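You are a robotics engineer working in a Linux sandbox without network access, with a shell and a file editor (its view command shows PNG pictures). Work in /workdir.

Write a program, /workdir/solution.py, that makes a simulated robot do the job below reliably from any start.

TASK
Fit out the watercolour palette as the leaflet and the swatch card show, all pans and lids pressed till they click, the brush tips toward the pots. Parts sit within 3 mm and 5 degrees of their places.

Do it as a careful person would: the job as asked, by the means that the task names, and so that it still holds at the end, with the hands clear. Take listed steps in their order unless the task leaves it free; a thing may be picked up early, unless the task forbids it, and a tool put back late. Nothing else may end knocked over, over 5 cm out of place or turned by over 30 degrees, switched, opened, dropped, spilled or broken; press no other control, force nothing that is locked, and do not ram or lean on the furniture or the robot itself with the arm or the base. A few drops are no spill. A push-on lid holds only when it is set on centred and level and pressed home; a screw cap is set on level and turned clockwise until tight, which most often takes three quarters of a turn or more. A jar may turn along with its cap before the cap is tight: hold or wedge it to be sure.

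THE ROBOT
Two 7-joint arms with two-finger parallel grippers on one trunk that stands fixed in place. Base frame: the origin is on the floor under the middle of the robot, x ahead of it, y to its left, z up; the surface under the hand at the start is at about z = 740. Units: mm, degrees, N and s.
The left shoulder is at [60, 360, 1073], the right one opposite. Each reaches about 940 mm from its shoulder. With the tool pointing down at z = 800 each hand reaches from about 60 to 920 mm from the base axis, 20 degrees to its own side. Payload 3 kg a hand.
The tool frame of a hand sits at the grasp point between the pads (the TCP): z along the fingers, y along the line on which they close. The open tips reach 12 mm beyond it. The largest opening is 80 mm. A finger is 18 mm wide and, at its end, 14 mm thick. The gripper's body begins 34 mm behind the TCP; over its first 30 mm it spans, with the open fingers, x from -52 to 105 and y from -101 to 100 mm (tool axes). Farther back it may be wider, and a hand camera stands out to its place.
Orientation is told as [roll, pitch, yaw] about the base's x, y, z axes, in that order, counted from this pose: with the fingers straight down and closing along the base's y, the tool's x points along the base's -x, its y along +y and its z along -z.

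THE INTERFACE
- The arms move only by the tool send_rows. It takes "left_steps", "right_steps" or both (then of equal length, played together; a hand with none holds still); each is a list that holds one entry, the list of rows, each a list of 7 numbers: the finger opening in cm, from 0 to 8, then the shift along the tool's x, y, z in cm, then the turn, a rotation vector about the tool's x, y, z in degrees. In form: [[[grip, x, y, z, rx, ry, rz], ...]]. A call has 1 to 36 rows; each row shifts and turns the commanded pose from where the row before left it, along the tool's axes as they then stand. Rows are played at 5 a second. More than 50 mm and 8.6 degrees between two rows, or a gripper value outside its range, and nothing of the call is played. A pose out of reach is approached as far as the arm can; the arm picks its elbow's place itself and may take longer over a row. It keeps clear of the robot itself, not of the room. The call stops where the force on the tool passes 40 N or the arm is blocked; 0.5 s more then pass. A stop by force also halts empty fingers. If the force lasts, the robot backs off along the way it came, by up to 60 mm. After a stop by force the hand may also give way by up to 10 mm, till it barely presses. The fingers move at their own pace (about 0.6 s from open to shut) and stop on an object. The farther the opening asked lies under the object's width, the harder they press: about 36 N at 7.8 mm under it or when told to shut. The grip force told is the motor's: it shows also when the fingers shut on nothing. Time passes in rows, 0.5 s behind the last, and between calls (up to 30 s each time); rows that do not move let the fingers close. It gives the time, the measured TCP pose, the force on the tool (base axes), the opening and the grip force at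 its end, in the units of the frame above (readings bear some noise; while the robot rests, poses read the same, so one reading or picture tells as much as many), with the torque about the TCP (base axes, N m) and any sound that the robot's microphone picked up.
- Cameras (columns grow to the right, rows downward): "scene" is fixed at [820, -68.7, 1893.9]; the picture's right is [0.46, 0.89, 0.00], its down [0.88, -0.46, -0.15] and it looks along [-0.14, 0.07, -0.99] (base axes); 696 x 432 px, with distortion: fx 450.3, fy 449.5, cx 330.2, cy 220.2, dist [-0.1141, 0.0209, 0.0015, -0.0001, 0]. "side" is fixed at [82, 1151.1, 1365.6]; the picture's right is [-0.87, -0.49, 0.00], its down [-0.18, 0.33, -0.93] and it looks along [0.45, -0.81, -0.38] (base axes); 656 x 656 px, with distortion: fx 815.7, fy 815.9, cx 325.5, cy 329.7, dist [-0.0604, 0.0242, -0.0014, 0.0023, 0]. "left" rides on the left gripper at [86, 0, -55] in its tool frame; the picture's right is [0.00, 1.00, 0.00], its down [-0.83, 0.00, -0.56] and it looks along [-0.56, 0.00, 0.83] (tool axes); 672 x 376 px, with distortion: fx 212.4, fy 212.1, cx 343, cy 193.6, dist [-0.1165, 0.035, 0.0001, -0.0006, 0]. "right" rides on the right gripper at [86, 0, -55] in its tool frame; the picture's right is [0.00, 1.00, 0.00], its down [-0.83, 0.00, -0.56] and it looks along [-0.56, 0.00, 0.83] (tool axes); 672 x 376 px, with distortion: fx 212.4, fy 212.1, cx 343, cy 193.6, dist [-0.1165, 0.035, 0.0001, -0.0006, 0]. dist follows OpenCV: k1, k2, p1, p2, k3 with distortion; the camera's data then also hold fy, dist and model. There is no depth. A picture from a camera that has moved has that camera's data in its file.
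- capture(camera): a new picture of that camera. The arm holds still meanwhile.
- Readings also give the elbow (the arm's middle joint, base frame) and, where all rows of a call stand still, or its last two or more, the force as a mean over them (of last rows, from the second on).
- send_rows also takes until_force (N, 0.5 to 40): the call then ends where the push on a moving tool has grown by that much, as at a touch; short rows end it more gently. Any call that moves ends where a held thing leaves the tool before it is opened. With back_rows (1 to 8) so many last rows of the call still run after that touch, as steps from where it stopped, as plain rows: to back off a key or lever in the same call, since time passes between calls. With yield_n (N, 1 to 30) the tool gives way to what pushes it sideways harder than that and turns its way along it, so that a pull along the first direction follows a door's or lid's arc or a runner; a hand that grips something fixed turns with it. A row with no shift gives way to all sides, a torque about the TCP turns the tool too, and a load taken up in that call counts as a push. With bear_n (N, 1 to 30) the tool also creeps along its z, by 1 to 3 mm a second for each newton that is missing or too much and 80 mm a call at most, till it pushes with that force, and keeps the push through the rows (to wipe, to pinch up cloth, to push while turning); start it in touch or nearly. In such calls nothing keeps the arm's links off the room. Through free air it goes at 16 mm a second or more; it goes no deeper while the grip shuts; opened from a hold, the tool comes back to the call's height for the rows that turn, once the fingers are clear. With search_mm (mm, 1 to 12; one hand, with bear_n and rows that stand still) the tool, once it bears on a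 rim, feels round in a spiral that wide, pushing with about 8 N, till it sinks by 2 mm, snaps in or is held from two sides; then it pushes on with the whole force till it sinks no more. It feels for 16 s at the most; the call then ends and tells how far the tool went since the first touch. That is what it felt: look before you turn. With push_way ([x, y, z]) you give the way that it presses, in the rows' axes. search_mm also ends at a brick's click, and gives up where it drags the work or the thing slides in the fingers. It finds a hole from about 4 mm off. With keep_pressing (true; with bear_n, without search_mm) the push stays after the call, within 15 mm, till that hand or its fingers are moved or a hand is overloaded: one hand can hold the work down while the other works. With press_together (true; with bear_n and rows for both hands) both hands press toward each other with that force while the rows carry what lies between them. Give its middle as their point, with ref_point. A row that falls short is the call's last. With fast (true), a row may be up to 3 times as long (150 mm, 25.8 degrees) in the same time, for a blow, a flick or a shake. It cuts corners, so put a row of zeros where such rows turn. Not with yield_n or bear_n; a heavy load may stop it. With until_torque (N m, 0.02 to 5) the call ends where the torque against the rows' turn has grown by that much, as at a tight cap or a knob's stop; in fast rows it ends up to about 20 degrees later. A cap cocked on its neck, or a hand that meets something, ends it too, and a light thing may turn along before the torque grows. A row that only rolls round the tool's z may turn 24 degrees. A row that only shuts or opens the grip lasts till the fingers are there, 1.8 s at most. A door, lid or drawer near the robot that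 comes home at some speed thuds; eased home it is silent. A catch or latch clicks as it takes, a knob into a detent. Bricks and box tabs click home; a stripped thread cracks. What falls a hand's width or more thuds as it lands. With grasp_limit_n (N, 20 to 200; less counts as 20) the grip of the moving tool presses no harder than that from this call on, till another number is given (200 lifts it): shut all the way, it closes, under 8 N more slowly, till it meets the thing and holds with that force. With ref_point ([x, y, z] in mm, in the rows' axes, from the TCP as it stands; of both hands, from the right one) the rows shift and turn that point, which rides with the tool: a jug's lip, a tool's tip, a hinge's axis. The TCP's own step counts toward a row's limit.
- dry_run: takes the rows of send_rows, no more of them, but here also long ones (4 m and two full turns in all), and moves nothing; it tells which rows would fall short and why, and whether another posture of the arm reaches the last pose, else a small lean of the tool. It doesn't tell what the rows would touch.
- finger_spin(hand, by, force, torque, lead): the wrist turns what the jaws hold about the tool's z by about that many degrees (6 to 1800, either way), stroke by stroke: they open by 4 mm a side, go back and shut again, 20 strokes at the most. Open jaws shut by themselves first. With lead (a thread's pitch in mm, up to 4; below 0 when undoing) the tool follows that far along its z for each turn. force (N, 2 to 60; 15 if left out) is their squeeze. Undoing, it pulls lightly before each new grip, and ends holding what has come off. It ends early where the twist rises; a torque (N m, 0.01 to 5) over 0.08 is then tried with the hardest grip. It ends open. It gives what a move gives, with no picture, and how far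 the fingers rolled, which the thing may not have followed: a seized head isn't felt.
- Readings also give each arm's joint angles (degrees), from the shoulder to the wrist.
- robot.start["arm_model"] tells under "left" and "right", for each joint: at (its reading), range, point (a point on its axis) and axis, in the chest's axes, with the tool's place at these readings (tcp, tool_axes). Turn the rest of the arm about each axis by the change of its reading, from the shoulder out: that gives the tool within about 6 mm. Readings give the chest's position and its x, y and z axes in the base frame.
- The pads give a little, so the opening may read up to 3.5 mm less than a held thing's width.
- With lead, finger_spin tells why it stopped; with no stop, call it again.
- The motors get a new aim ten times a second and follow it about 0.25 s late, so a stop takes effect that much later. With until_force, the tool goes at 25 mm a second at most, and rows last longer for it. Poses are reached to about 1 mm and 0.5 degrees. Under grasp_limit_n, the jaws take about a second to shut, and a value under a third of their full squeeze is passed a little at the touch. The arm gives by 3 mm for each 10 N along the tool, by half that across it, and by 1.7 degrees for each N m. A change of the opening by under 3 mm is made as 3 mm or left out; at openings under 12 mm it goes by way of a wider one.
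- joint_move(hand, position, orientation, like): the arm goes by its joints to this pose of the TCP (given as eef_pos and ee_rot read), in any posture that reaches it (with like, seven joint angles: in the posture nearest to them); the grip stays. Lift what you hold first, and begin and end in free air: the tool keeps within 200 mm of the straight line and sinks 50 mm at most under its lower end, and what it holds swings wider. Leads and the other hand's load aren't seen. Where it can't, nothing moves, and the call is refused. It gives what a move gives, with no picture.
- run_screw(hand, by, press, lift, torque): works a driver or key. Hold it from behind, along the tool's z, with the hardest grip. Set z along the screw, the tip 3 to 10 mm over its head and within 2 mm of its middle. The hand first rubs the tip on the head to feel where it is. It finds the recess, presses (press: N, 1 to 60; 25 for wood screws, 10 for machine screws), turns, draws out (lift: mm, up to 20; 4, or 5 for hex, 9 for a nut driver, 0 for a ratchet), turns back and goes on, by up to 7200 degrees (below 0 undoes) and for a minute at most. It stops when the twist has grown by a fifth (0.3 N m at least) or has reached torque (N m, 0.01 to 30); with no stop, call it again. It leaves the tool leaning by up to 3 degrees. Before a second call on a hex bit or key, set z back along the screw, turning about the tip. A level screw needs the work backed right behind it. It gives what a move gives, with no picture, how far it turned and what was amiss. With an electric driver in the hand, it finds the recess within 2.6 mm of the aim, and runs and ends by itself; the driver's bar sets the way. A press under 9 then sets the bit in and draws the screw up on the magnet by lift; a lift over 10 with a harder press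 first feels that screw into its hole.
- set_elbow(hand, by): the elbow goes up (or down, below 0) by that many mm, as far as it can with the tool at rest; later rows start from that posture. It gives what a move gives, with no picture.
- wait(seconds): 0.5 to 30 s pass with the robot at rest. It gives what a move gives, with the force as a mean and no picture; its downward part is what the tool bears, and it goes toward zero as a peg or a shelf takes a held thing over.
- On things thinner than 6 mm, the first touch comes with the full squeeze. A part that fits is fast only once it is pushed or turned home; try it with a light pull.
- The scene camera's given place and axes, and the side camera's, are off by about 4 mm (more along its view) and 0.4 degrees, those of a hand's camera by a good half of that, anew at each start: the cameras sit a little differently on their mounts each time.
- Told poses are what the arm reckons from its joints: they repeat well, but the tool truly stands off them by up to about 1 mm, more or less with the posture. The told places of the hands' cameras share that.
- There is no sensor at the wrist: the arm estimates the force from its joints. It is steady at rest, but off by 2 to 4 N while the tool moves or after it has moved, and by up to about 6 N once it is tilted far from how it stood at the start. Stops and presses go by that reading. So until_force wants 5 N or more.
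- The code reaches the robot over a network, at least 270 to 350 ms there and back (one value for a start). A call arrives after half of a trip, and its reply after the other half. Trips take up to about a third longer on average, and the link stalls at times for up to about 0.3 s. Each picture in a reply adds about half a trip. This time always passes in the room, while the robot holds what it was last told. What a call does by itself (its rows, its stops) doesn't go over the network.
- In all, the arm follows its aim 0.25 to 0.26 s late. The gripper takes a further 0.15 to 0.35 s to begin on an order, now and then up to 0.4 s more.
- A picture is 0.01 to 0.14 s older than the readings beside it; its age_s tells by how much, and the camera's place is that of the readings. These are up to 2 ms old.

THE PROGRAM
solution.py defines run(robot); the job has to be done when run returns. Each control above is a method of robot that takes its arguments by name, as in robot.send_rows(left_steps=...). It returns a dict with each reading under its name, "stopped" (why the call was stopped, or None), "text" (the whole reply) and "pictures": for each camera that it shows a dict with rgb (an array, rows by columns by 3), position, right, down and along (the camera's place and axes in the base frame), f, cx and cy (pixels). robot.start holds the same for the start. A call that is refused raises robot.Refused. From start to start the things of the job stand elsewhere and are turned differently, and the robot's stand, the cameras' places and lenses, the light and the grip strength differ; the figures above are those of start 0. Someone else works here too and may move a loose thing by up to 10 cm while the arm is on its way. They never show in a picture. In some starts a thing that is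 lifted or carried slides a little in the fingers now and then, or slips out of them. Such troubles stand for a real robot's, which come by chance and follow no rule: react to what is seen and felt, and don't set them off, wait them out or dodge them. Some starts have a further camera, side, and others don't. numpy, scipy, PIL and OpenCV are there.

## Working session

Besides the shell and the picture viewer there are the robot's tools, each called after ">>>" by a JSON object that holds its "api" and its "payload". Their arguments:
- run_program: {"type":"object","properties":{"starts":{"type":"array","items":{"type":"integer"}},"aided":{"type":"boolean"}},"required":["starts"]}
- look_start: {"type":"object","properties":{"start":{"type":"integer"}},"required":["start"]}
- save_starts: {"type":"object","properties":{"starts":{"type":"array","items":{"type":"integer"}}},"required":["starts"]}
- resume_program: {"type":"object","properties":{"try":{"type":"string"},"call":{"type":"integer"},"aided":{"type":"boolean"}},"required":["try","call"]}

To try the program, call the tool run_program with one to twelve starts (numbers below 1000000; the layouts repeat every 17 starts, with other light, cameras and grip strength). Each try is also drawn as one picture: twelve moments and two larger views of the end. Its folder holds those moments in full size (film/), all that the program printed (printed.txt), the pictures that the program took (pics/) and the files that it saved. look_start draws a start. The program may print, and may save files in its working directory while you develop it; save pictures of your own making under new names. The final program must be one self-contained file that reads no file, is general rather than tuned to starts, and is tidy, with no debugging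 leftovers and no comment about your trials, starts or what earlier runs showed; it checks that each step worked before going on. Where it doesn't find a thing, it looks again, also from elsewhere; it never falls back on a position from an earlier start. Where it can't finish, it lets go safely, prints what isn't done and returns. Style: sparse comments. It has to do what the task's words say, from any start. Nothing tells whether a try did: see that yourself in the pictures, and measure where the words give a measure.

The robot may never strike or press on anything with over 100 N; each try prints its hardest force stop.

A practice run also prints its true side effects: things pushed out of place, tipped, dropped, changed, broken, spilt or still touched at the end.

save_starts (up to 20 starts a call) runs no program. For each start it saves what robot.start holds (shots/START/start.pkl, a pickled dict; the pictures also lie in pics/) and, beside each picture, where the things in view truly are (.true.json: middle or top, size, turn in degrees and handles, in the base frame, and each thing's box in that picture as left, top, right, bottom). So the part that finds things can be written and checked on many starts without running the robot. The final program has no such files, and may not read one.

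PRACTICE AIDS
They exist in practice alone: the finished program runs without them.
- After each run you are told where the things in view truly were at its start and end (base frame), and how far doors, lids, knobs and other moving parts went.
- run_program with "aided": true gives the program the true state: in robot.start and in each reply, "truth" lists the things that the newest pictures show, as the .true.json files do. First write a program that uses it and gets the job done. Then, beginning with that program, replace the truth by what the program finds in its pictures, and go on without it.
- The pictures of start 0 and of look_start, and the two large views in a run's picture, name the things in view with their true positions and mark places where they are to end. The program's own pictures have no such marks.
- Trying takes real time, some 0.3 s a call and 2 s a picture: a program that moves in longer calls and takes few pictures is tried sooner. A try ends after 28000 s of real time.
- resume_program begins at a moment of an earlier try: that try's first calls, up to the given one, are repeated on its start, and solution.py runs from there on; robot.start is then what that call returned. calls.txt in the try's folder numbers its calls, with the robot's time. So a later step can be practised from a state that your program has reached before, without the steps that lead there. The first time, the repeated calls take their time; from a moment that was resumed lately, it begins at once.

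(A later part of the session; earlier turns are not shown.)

View /workdir/v/sides.png

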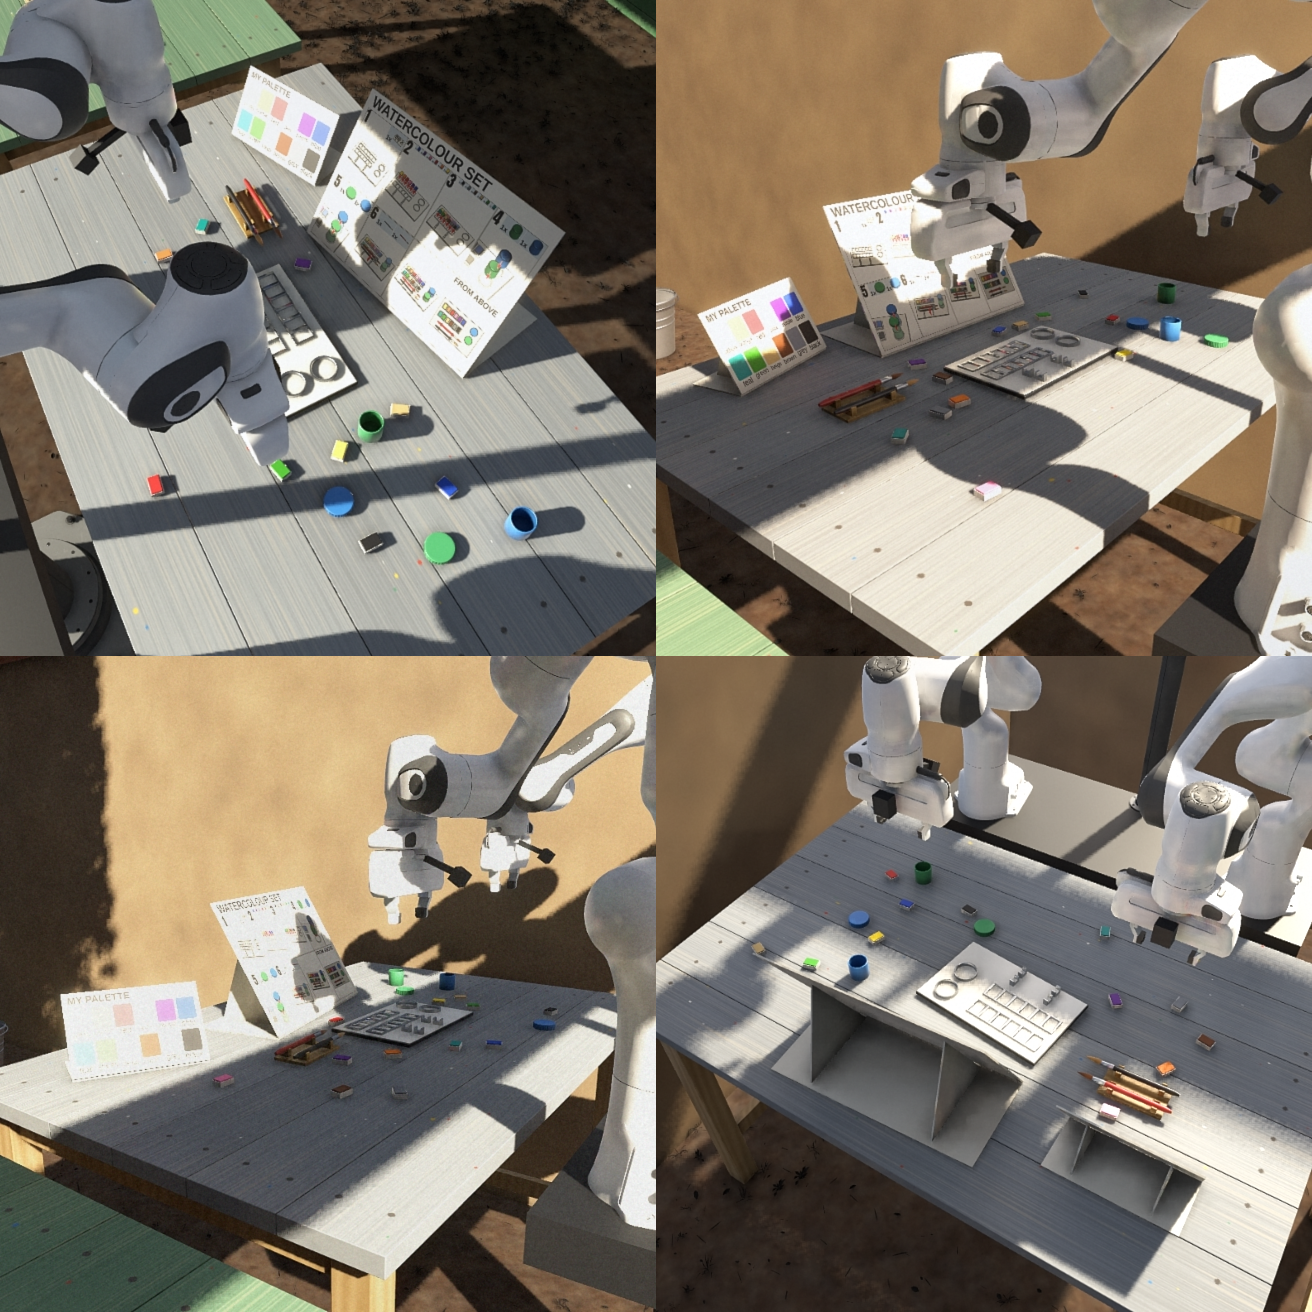

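```bash
mkdir -p /workdir/dev && cd /workdir && cat > dev/base.py <<'EOF'
import numpy as np, cv2, pickle, os, sys
from scipy.spatial.transform import Rotation as Rot
DOWN = np.diag([-1.0, 1.0, -1.0])
def rot_of(rpy): return Rot.from_euler('xyz', rpy, degrees=True).as_matrix() @ DOWN
def rpy_of(R): return Rot.from_matrix(R @ DOWN).as_euler('xyz', degrees=True)
def yawR(yaw, lean=0.0):
    return Rot.from_euler('z', yaw, degrees=True).as_matrix() @ Rot.from_euler('y', -lean, degrees=True).as_matrix() @ DOWN
def project(pic, P):
    P = np.asarray(P, float)
    d = P - np.asarray(pic['position'])
    x = d @ np.asarray(pic['right']); y = d @ np.asarray(pic['down']); z = d @ np.asarray(pic['along'])
    x = x / z; y = y / z
    k1, k2, p1, p2, k3 = pic.get('dist', [0]*5)
    r2 = x*x + y*y; s = 1 + k1*r2 + k2*r2*r2 + k3*r2**3
    u = x*s + 2*p1*x*y + p2*(r2 + 2*x*x); v = y*s + p1*(r2 + 2*y*y) + 2*p2*x*y
    return np.stack([pic['f']*u + pic['cx'], pic.get('fy', pic['f'])*v + pic['cy']], -1)
def ray(pic, uv):
    K = np.array([[pic['f'], 0, pic['cx']], [0, pic.get('fy', pic['f']), pic['cy']], [0, 0, 1]])
    q = cv2.undistortPointsIter(np.asarray(uv, float).reshape(-1, 1, 2), K, np.asarray(pic['dist'], float), None, None, (3, 50, 1e-9)).reshape(-1, 2)
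    return q[:, :1]*np.asarray(pic['right']) + q[:, 1:]*np.asarray(pic['down']) + np.asarray(pic['along'])
def onplane(pic, uv, z):
    d = ray(pic, uv); o = np.asarray(pic['position'])
    return o + d*((z - o[2])/d[:, 2:])
class Rig:
    def __init__(s, robot):
        s.r = robot; s.last = robot.start; s.grip = {h: robot.start[h+'_width'] for h in ('left', 'right')}; s.n = 0
    def pose(s, h): return np.array(s.last[h+'_eef_pos'], float), rot_of(s.last[h+'_ee_rot'])
    def rows(s, p0, R0, p1, R1, g, step=45, ang=8):
        rv = Rot.from_matrix(R0.T @ R1).as_rotvec()
        n = max(1, int(np.ceil(max(np.linalg.norm(p1-p0)/step, np.degrees(np.linalg.norm(rv))/ang))))
        out = []; R = R0
        for i in range(n):
            out.append([g/10, *(R.T @ (p1-p0)/n/10), *np.degrees(rv/n)]); R = R @ Rot.from_rotvec(rv/n).as_matrix()
        return [[float(x) for x in r] for r in out]
    def go(s, h, p, R=None, g=None, step=45, hold=1, **kw):
        p0, R0 = s.pose(h)
        if R is None: R = R0
        if g is not None: s.grip[h] = g
        rows = s.rows(p0, R0, np.array(p, float), R, s.grip[h], step) + [[s.grip[h]/10, 0, 0, 0, 0, 0, 0]]*hold
        while rows:
            s.last = s.r.send_rows(**{h+'_steps': [rows[:36]]}, **kw); rows = rows[36:]
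            if s.last['stopped']: print('STOPPED', s.last['stopped']); break
        p1, R1 = s.pose(h)
        print(h, 'go', np.round(p, 1), 'err', np.round(p1-p, 1), np.round(np.degrees(Rot.from_matrix(R1 @ R.T).as_rotvec()), 1), 'F', s.last[h+'_contact_force'], 'w', s.last[h+'_width'], 't', s.last['clock'], list(s.last.get('pictures', {})))
        return s.last
    def snap(s, cam, tag=''):
        r = s.r.capture(camera=cam); pic = r['pictures'][cam]
        d = dict(pic); d['reading'] = {k: v for k, v in s.last.items() if k not in ('pictures', 'arm_model')}; d['reply'] = {k: v for k, v in r.items() if k != 'pictures'}
        pickle.dump(d, open(f'snap_{s.n:03d}_{cam}_{tag}.pkl', 'wb')); s.n += 1
        return pic
EOF
python3 -c "
import sys; sys.path.insert(0,'dev')
from base import *
s=pickle.load(open('shots/0/start.pkl','rb'))
sc=s['pictures']['scene']; sd=s['pictures']['side']
print(onplane(sc,[[275,315],[427,239],[435,232],[524,205]],742))
def tri(a,b):
    A=np.zeros((3,3));B=np.zeros(3)
    for pic,uv in ((sc,a),(sd,b)):
        d=ray(pic,[uv])[0]; d/=np.linalg.norm(d); M=np.eye(3)-np.outer(d,d); A+=M;B+=M@pic['position']
    return np.linalg.solve(A,B)
print(tri([482,292],[135,241]), tri([551,222],[33,384]), tri([451,262],[163,334]))
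"

```

```text
[[ 810.85445157 -220.91659938  742.        ]
 [ 820.19925251  213.72708386  742.        ]
 [ 814.00692458  241.31381674  742.        ]
 [ 862.8369772   490.83059408  742.        ]]
[ 963.98726835  195.4668045  1005.03784635] [924.78934578 466.25738232 873.30163507] [898.10790575 211.99195033 861.44999133]
```

```bash
cd /workdir && cat > dev/e1.py <<'EOF'
def run(robot):
    print(os.getcwd(), os.listdir('.'), os.path.exists('/workdir/dev/base.py'))
    print([a for a in dir(robot) if not a.startswith('_')])
    print(robot.start.get('truth'))
    g = Rig(robot)
    g.go('right', [450, -350, 1000])
    def view(h, u, v, d=150):
        P = np.array([815+0.48*v, u, 742+0.877*v]); R = yawR(0, 28)
        cam = P + d*np.array([-0.88, 0, 0.47])
        g.go(h, cam - R @ [86, 0, -55], R)
        g.snap(h, f'leaf{u}_{v}')
    for u, v in [(110, 210), (110, 80), (0, 80), (0, 210)]: view('left', u, v)
    g.go('left', [700, 330, 950], yawR(0, 28)); g.go('left', [800, 330, 880], yawR(-10, 28)); g.snap('left', 'card')
    g.go('left', [700, 200, 900], yawR(0, 0))
    g.go('left', [770, 200, 840], yawR(0, 0)); g.snap('left', 'brush')
    g.go('left', [650, 0, 900], yawR(0, -30)); g.snap('left', 'pal')
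    g.go('left', [650, 50, 840], yawR(0, -30)); g.snap('left', 'pal')
    g.go('left', [650, -50, 840], yawR(0, -30)); g.snap('left', 'pal')
    g.go('left', [560, 0, 810], yawR(0, 0)); g.snap('left', 'pal')
    g.go('left', [500, 350, 1000], yawR(0, 0))
    for u, v in [(-110, 210), (-110, 80)]: view('right', u, v)
    g.go('right', [700, -297, 820], yawR(0, 0)); g.snap('right', 'pot')
    g.go('right', [577, -331, 800], yawR(0, 0)); g.snap('right', 'pan')
    g.go('right', [500, -350, 1000], yawR(0, 0)); g.snap('scene', 'sc')
EOF
cat dev/base.py dev/e1.py > solution.py
```

```text
(no output)
```

>>> {"api": "run_program", "payload": {"starts": [0], "aided": true}}

```text
start 0: the program ran to its end; ended at 48 s after 34 calls; force stops 0; side effects: none; picture: runs/002_start0/film.png
truly, at the start (base frame, mm): watercolour palette middle [590.0, 0.0, 753.0], turned -90.0 degrees; water pot middle [863.0, -423.0, 759.0], turned -87.0 degrees; water pot middle [684.0, -297.0, 759.0], turned -107.0 degrees; watercolour brush middle [757.0, 202.0, 758.0], turned -87.0 degrees; watercolour brush middle [717.0, 200.0, 758.0], turned -87.0 degrees; watercolour pan middle [425.0, -430.0, 746.0], turned 0.0 degrees; watercolour pan middle [450.0, 211.0, 746.0], turned 143.0 degrees; watercolour pan middle [577.0, -331.0, 746.0], turned 92.0 degrees; watercolour pan middle [550.0, 244.0, 746.0], turned -2.0 degrees; watercolour pan middle [693.0, 336.0, 746.0], turned 76.0 degrees; watercolour pan middle [515.0, -189.0, 746.0], turned 40.0 degrees; watercolour pan middle [719.0, 60.0, 746.0], turned 159.0 degrees; watercolour pan middle [738.0, -172.0, 746.0], turned -7.0 degrees; watercolour pan middle [484.0, -270.0, 746.0], turned -156.0 degrees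; watercolour pan middle [411.0, -14.0, 746.0], turned 172.0 degrees; watercolour pan middle [463.0, 105.0, 746.0], turned 172.0 degrees
truly, at the end (base frame, mm): watercolour palette middle [590.0, 0.0, 753.0], turned -90.0 degrees; water pot middle [863.0, -423.0, 759.0], turned -87.0 degrees; water pot middle [684.0, -297.0, 759.0], turned -107.0 degrees; watercolour brush middle [757.0, 202.0, 758.0], turned -87.0 degrees; watercolour brush middle [717.0, 200.0, 758.0], turned -87.0 degrees; watercolour pan middle [425.0, -430.0, 746.0], turned 0.0 degrees; watercolour pan middle [450.0, 211.0, 746.0], turned 143.0 degrees; watercolour pan middle [577.0, -331.0, 746.0], turned 92.0 degrees; watercolour pan middle [550.0, 244.0, 746.0], turned -2.0 degrees; watercolour pan middle [693.0, 336.0, 746.0], turned 76.0 degrees; watercolour pan middle [515.0, -189.0, 746.0], turned 40.0 degrees; watercolour pan middle [719.0, 60.0, 746.0], turned 159.0 degrees; watercolour pan middle [738.0, -172.0, 746.0], turned -7.0 degrees; watercolour pan middle [484.0, -270.0, 746.0], turned -156.0 degrees; watercolour pan middle [411.0, -14.0, 746.0], turned 172.0 degrees; watercolour pan middle [463.0, 105.0, 746.0], turned 172.0 degrees
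'foot_top_z': [740.0, 752.0]}, {'name': 'watercolour pan', 'centre': [738.0, -172.0, 746.0], 'size': [20.0, 30.0, 12.0], 'yaw': -7.0, 'tilt': 0, 'foot_top_z': [740.0, 752.0]}, {'name': 'watercolour pan', 'centre': [484.0, -270.0, 746.0], 'size': [20.0, 30.0, 12.0], 'yaw': -156.0, 'tilt': 0, 'foot_top_z': [740.0, 752.0]}, {'name': 'watercolour pan', 'centre': [411.0, -14.0, 746.0], 'size': [20.0, 30.0, 12.0], 'yaw': 172.0, 'tilt': 0, 'foot_top_z': [740.0, 752.0]}, {'name': 'watercolour pan', 'centre': [463.0, 105.0, 746.0], 'size': [20.0, 30.0, 12.0], 'yaw': 172.0, 'tilt': 0, 'foot_top_z': [740.0, 752.0]}]
right go [ 450 -350 1000] err [-0.6  0.   0.4] [ 0.1 -0.   0. ] F [0.2, -1.4, -2.0] w 80.0 t 1.7 []
left go [885.6 110.  988.5] err [-0.3  0.1 -0.6] [0.2 0.2 0.2] F [-0.4, -1.7, -0.9] w 80.0 t 4.3 []
left go [823.2 110.  874.5] err [ 0.2 -0.5  0.5] [-0.1 -0.4  0.1] F [0.9, -1.9, 0.1] w 80.0 t 6.4 []
left go [823.2   0.  874.5] err [ 0.   1.  -0.1] [ 0.1  0.1 -0.4] F [0.7, -1.8, -0.7] w 80.0 t 9.2 []
left go [885.6   0.  988.5] err [-15.8   1.2 -26.6] [-0.1  0.2  0.1] F [0.0, -1.6, -1.3] w 80.0 t 11.4 []
left go [700 330 950] err [-0.2 -0.1 -1.3] [-0.2 -0.2 -0.1] F [0.3, -2.0, -0.4] w 80.0 t 15.3 []
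left go [800 330 880] err [ 0.  -0.1  0.5] [0.2 0.1 0.3] F [0.2, -1.7, 0.1] w 80.0 t 17.1 []
left go [700 200 900] err [-0.3  0.7 -0.2] [-0.1  0.  -0.2] F [0.0, 0.0, -0.5] w 80.0 t 19.4 []
left go [770 200 840] err [-0.3 -0.5  0.3] [-0.1  0.  -0.2] F [-0.2, 0.2, -0.1] w 80.0 t 21.8 []
left go [650   0 900] err [ 1.  -0.6 -0.7] [0.1 0.  0.3] F [0.3, 0.2, 0.8] w 80.0 t 24.6 []
left go [650  50 840] err [-0.2  0.5  0.2] [ 0.1  0.2 -0.3] F [-0.2, -0.2, 1.5] w 80.0 t 26.5 []
left go [650 -50 840] err [-0.6 10.9 -0.2] [ 0.  -0.4  0. ] F [-0.1, 1.6, -0.7] w 80.0 t 28.4 []
left go [560   0 810] err [0.3 0.1 0.9] [-0.   0.1  0.4] F [-0.6, -1.1, -1.1] w 80.0 t 31.2 []
left go [ 500  350 1000] err [ 0.8  0.5 -0.8] [ 0.   0.2 -0.2] F [0.4, -3.5, -0.4] w 80.0 t 34.5 []
right go [ 885.6 -110.   988.5] err [ 0.2  0.  -1.1] [0.  0.2 0. ] F [-1.1, -1.5, -1.5] w 80.0 t 37.9 []
right go [ 823.2 -110.   874.5] err [ 0.2 -0.1  0.5] [ 0.1 -0.2 -0.2] F [0.1, -1.8, -4.6] w 80.0 t 40.0 []
right go [ 700 -297  820] err [-0.1 -0.5 -0.4] [-0.   0.2  0.1] F [-0.8, -0.3, -4.0] w 80.0 t 42.7 []
right go [ 577 -331  800] err [ 0.3  0.1 -0.6] [-0.1 -0.3  0.1] F [-0.6, 0.0, -1.9] w 80.0 t 45.0 []
right go [ 500 -350 1000] err [0.5 0.3 0.7] [-0.1  0.2  0.2] F [-0.4, -1.2, -0.8] w 80.0 t 47.4 []
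```

```bash
cd /workdir && ls runs/002_start0 runs/002_start0/pics && head -c 900 runs/002_start0/printed.txt && cat runs/002_start0/calls.txt | head -8
python3 -c "
import cv2,glob,pickle,numpy as np
fs=sorted(glob.glob('runs/002_start0/snap_*leaf*.pkl'))
ims=[cv2.resize(pickle.load(open(f,'rb'))['rgb'][::-1,::-1,::-1],None,fx=2,fy=2,interpolation=cv2.INTER_CUBIC) for f in fs]
for k,(a,b) in enumerate([(0,1),(3,2),(4,5)]): cv2.imwrite(f'v/leaf{k}.png',np.vstack([ims[a],ims[b]]))
"
```

```text
runs/002_start0:
calls.txt
film
film.png
pics
printed.txt
snap_000_left_leaf110_210.pkl
snap_001_left_leaf110_80.pkl
snap_002_left_leaf0_80.pkl
snap_003_left_leaf0_210.pkl
snap_004_left_card.pkl
snap_005_left_brush.pkl
snap_006_left_pal.pkl
snap_007_left_pal.pkl
snap_008_left_pal.pkl
snap_009_left_pal.pkl
snap_010_right_leaf-110_210.pkl
snap_011_right_leaf-110_80.pkl
snap_012_right_pot.pkl
snap_013_right_pan.pkl
snap_014_scene_sc.pkl
solution.py

runs/002_start0/pics:
000_left.json
000_left.png
000_right.json
000_right.png
000_scene.json
000_scene.png
000_side.json
000_side.png
003_left.json
003_left.png
006_left.json
006_left.png
008_left.json
008_left.png
010_left.json
010_left.png
015_left.json
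015_left.png
018_left.json
018_left.png
021_left.json
021_left.png
023_left.json
023_left.png
025_left.json
025_left.png
028_left.json
028_left.png
032_right.json
032_right.png
034_right.json
034_right.png
036_right.json
036_right.png
039_right.json
039_right.png
041_scene.json
041_scene.png
/workdir/runs/002_start0 ['.link', 'solution.py', 'printed.txt', 'pics'] True
['Refused', 'start']
[{'name': 'watercolour palette', 'centre': [590.0, 0.0, 753.0], 'size': [290.0, 184.0, 26.0], 'yaw': -90.0, 'tilt': 0, 'foot_top_z': [740.0, 765.0]}, {'name': 'water pot', 'centre': [863.0, -423.0, 759.0], 'size': [40.0, 40.0, 38.0], 'yaw': -87.0, 'tilt': 0, 'foot_top_z': [740.0, 778.0]}, {'name': 'water pot', 'centre': [684.0, -297.0, 759.0], 'size': [40.0, 40.0, 38.0], 'yaw': -107.0, 'tilt': 0, 'foot_top_z': [740.0, 778.0]}, {'name': 'watercolour brush', 'centre': [757.0, 202.0, 758.0], 'size': [178.0, 10.0, 10.0], 'yaw': -87.0, 'tilt': 5, 'foot_top_z': [753.0, 764.0]}, {'name': 'watercolour brush', 'centre': [717.0, 200.0, 758.0], 'size': [178.0, 10.0, 10.0], 'yaw': -87.0, 'tilt': 5, 'foot_top_z': [753.0, 764.0]}, {'name': 'watercolour pan', 'centre': [425.0, -430.0, 746.0], 'size': [20.1 1.7 s send_rows
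2 4.3 s send_rows
3 4.6 s capture
4 6.4 s send_rows
5 6.7 s capture
6 9.2 s send_rows
7 9.6 s capture
8 11.4 s send_rows
```

View /workdir/v/leaf0.png

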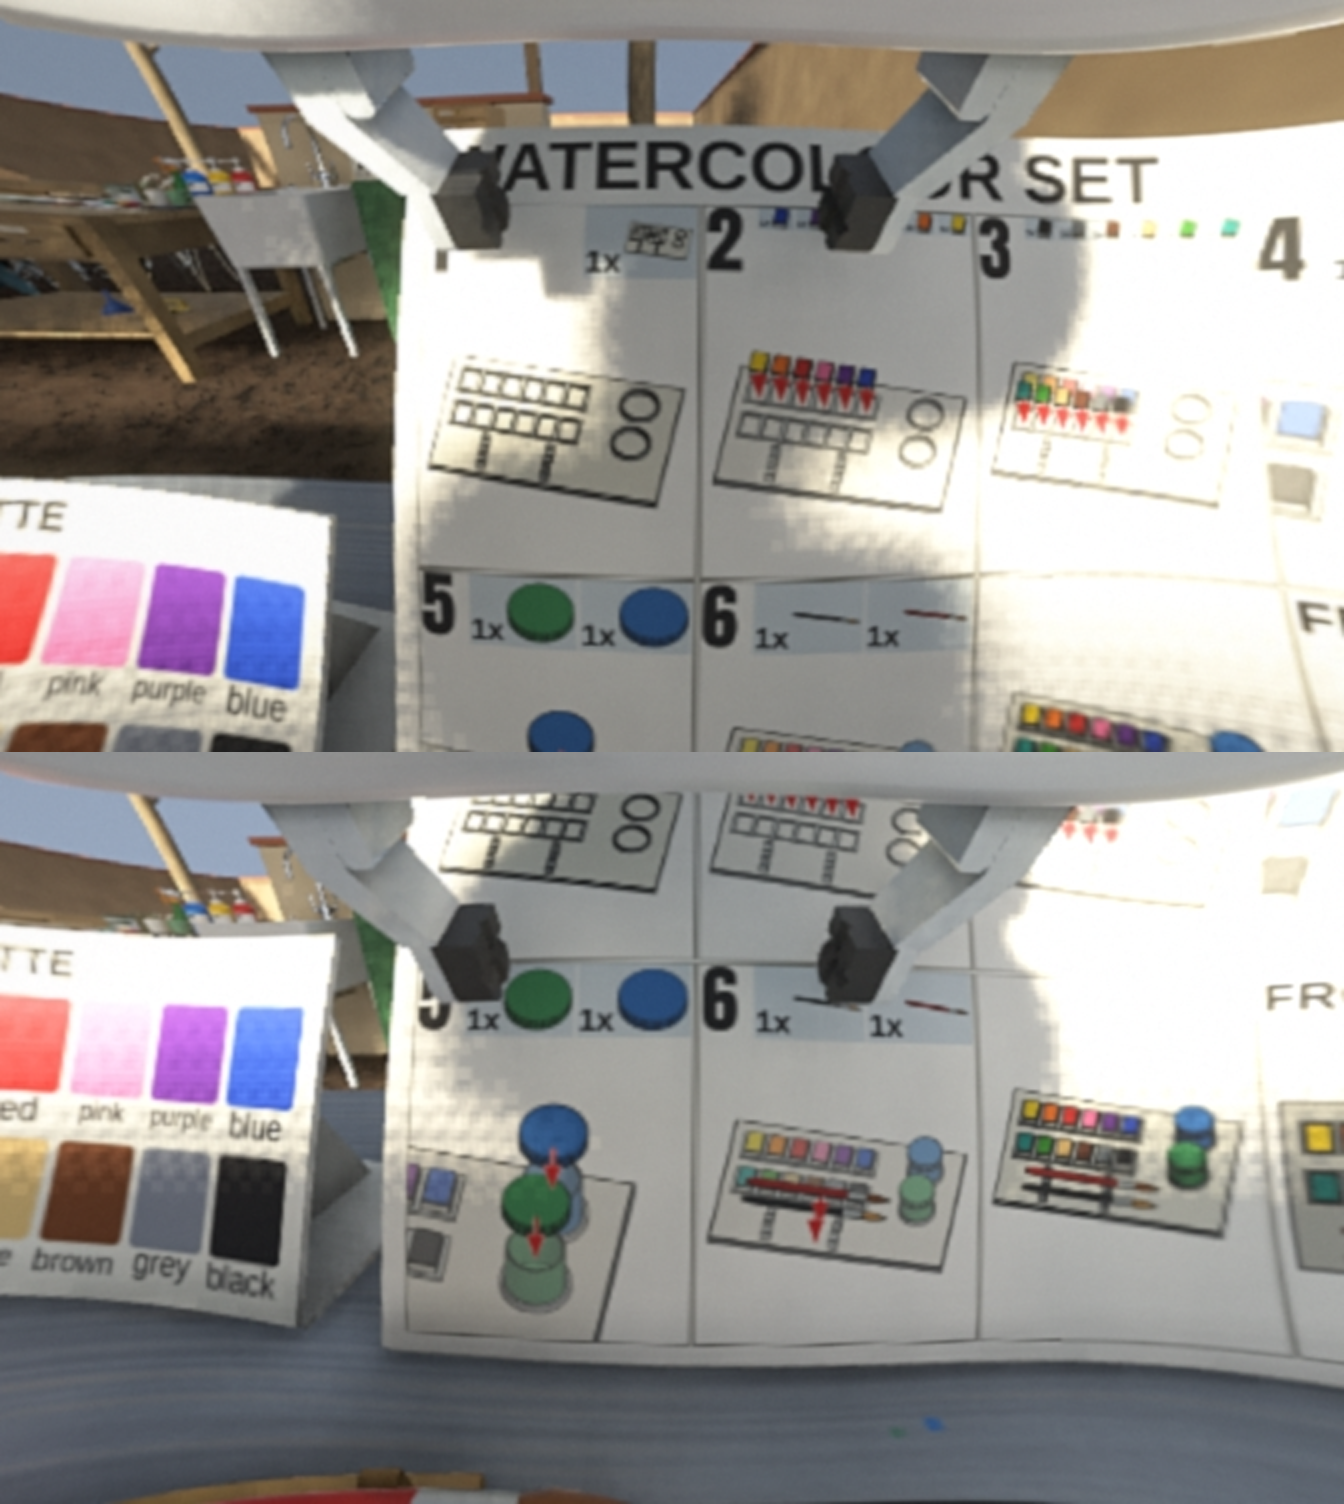

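View /workdir/v/leaf2.png

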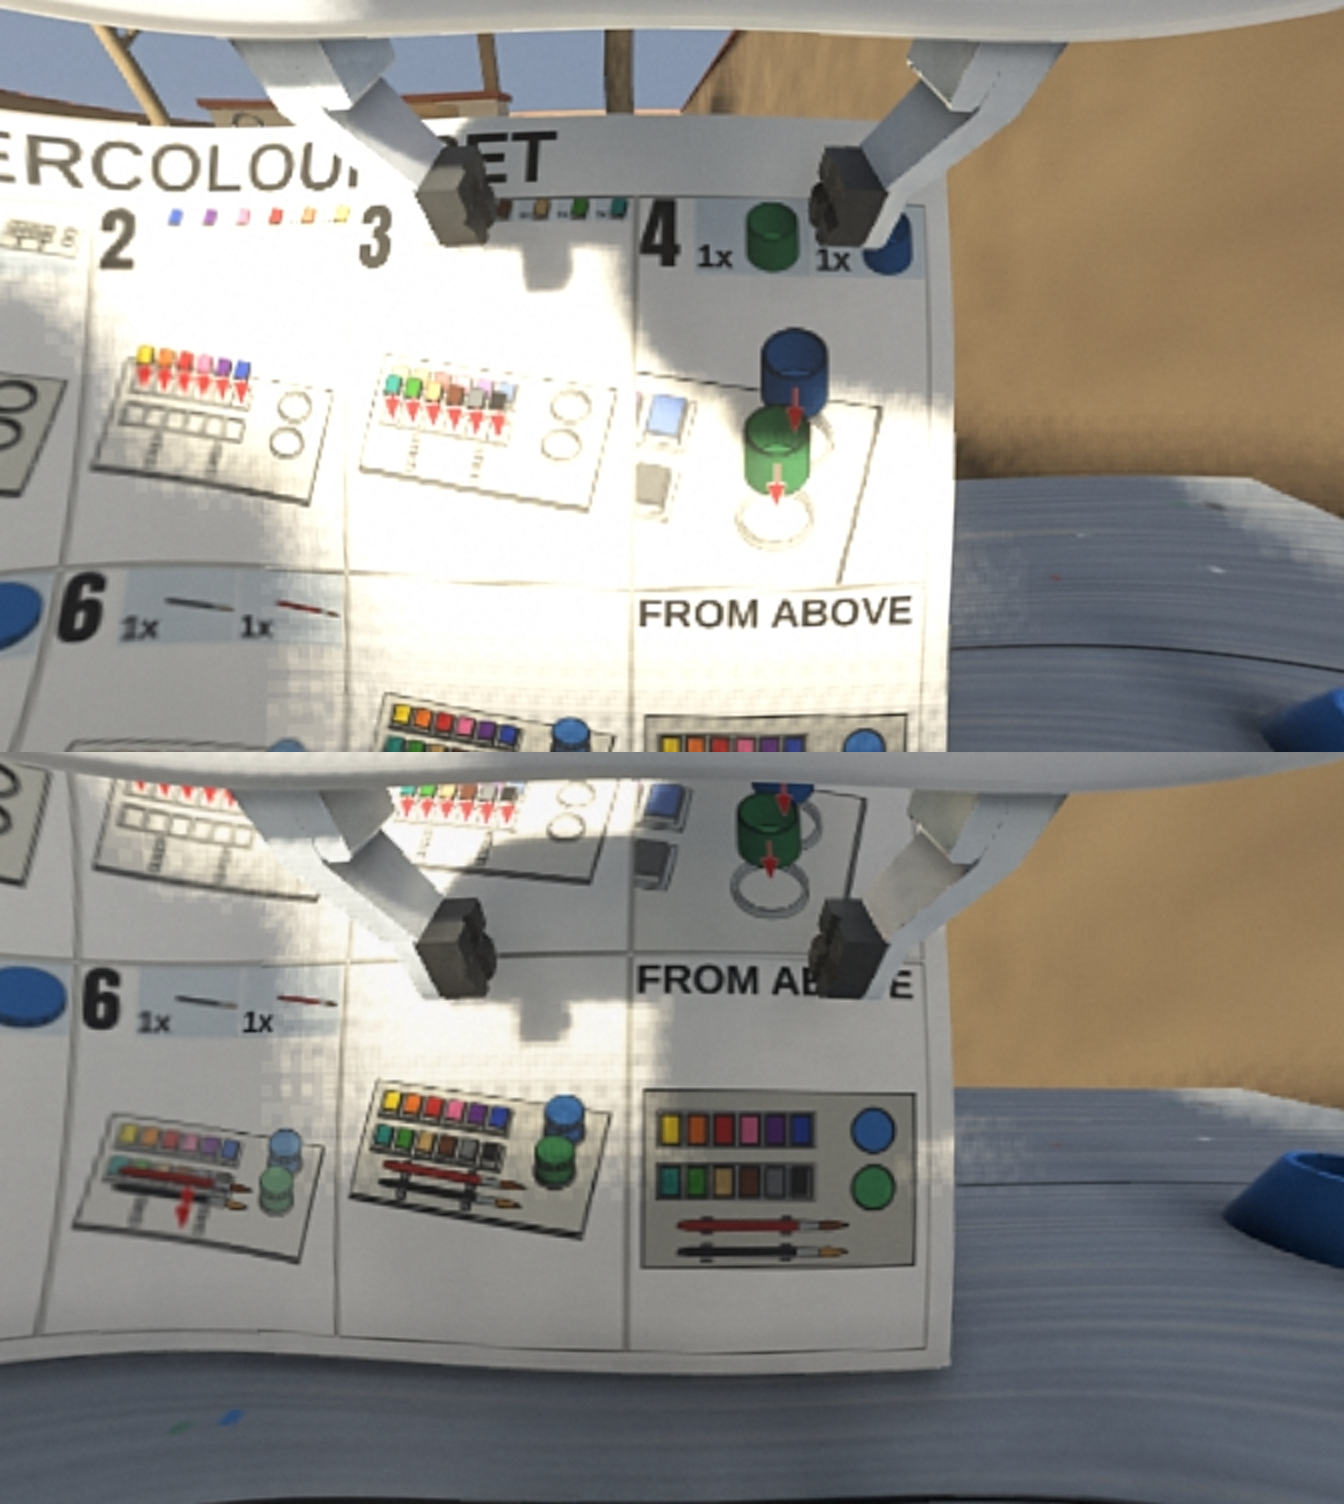

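```bash
cd /workdir && python3 -c "
import cv2,glob,pickle,numpy as np
def L(n,f=2): return cv2.resize(pickle.load(open(glob.glob(f'runs/002_start0/snap_{n:03d}*')[0],'rb'))['rgb'][::-1,::-1,::-1],None,fx=f,fy=f,interpolation=cv2.INTER_CUBIC)
cv2.imwrite('v/a.png',np.vstack([L(7),L(9)]))
cv2.imwrite('v/b.png',np.vstack([np.hstack([L(5,1),L(6,1)]),np.hstack([L(12,1),L(13,1)])]))
"
```

```text
(no output)
```

View /workdir/v/a.png

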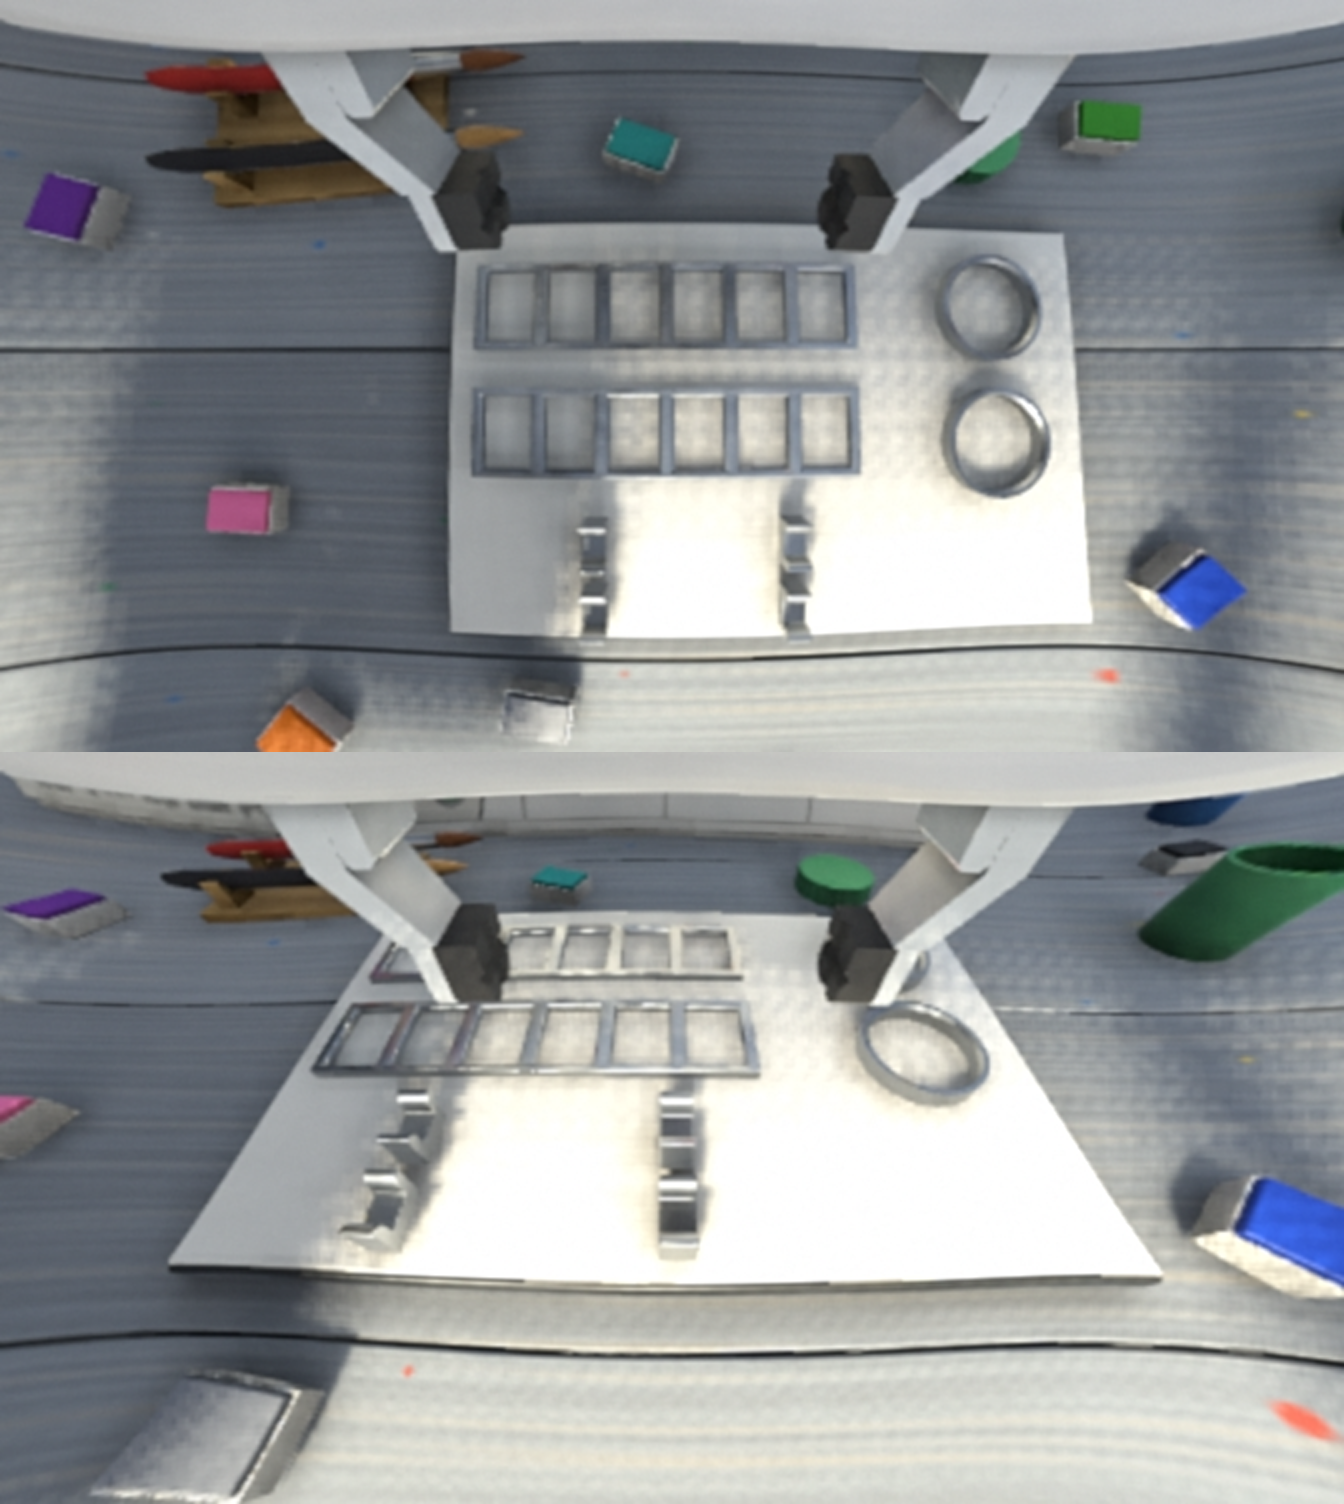

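View /workdir/v/b.png

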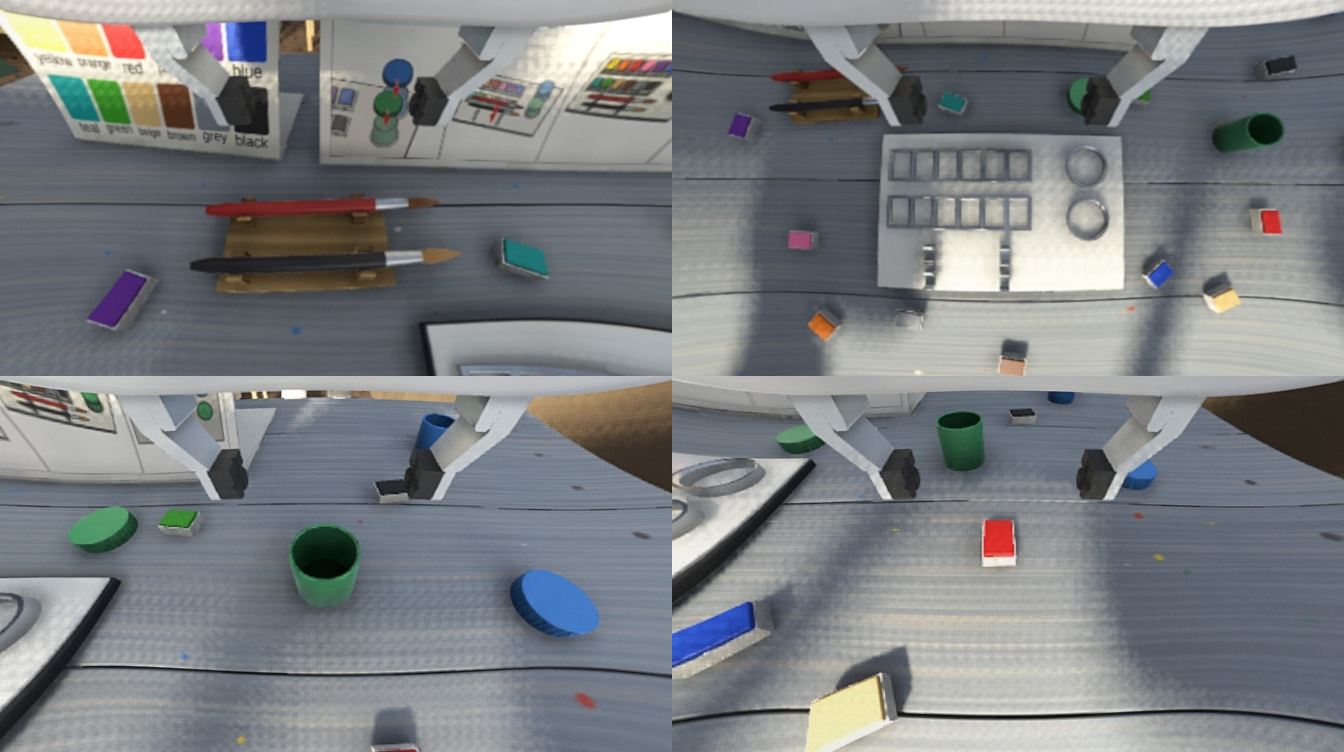

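View /workdir/runs/002_start0/film.png

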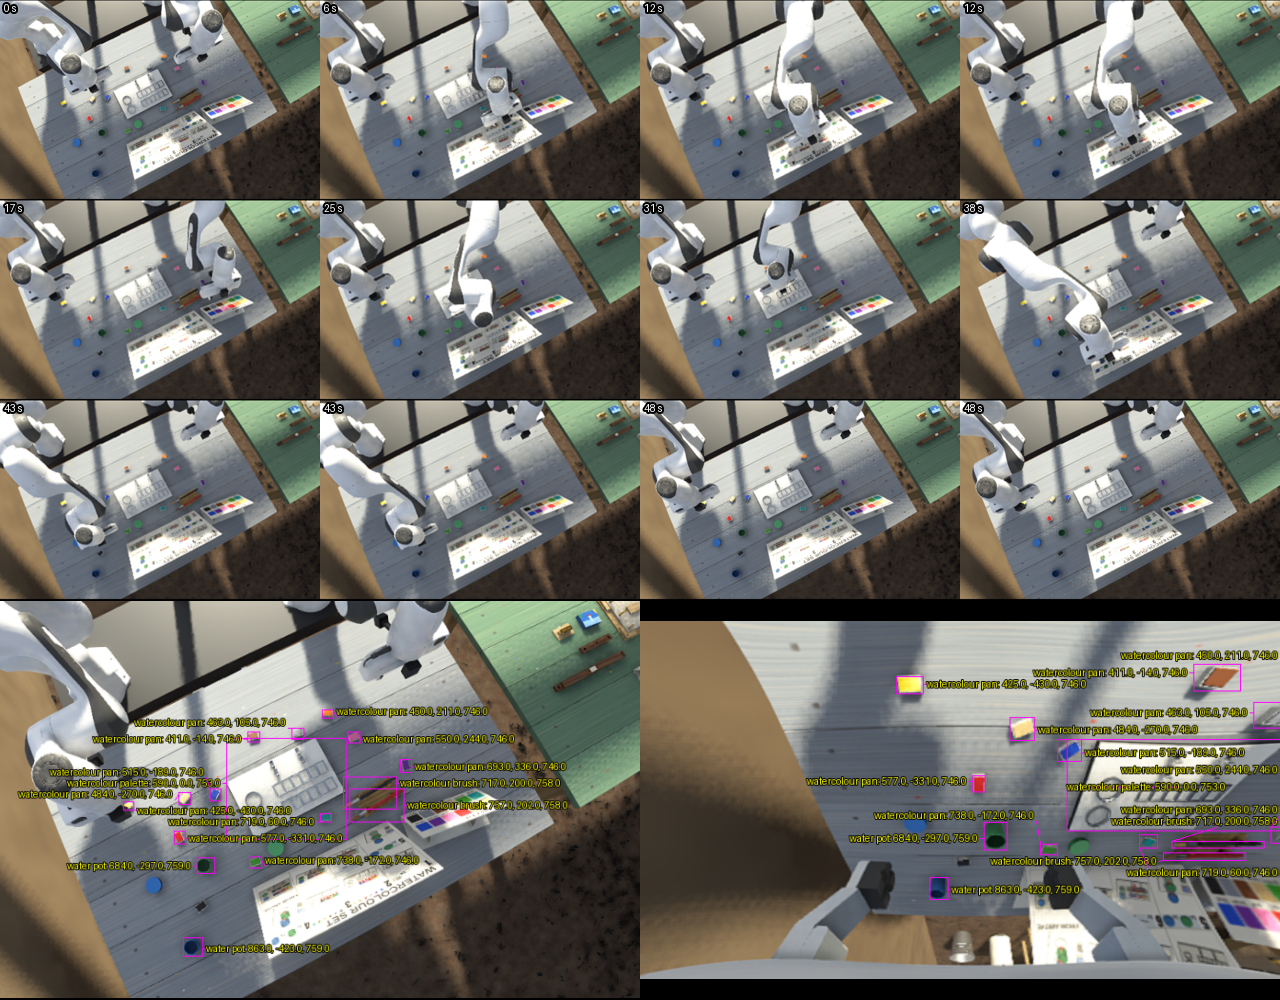

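```bash
cd /workdir && df -h . | tail -1 && cat > dev/e2.py <<'EOF'
def run(robot):
    g = Rig(robot)
    def both(pl, Rl, pr, Rr, gl=80, gr=80):
        a = g.rows(*g.pose('left'), np.array(pl, float), Rl, gl); b = g.rows(*g.pose('right'), np.array(pr, float), Rr, gr)
        n = max(len(a), len(b)) + 1
        a += [[gl/10, 0, 0, 0, 0, 0, 0]]*(n-len(a)); b += [[gr/10, 0, 0, 0, 0, 0, 0]]*(n-len(b))
        g.last = robot.send_rows(left_steps=[a], right_steps=[b])
        print(g.last['stopped'], np.round(g.pose('left')[0]-pl, 1), np.round(g.pose('right')[0]-pr, 1))
    R = yawR(0, -15)
    for x, yl, yr in [(490, 130, -390), (490, 390, -130), (630, 390, -130), (630, 130, -390), (760, 130, -390), (760, 390, -130)]:
        both([x, yl, 920], R, [x, yr, 920], R)
        g.snap('left', 'survey'); g.snap('right', 'survey')
    both([400, 520, 950], yawR(0), [400, -520, 950], yawR(0), 30, 30)
    g.snap('left', 'f30'); g.snap('right', 'f30'); g.snap('scene', 'clear')
EOF
cat dev/base.py dev/e2.py > solution.py
```

```text
/dev/vda        252G  1.5G   80G   2% /
```

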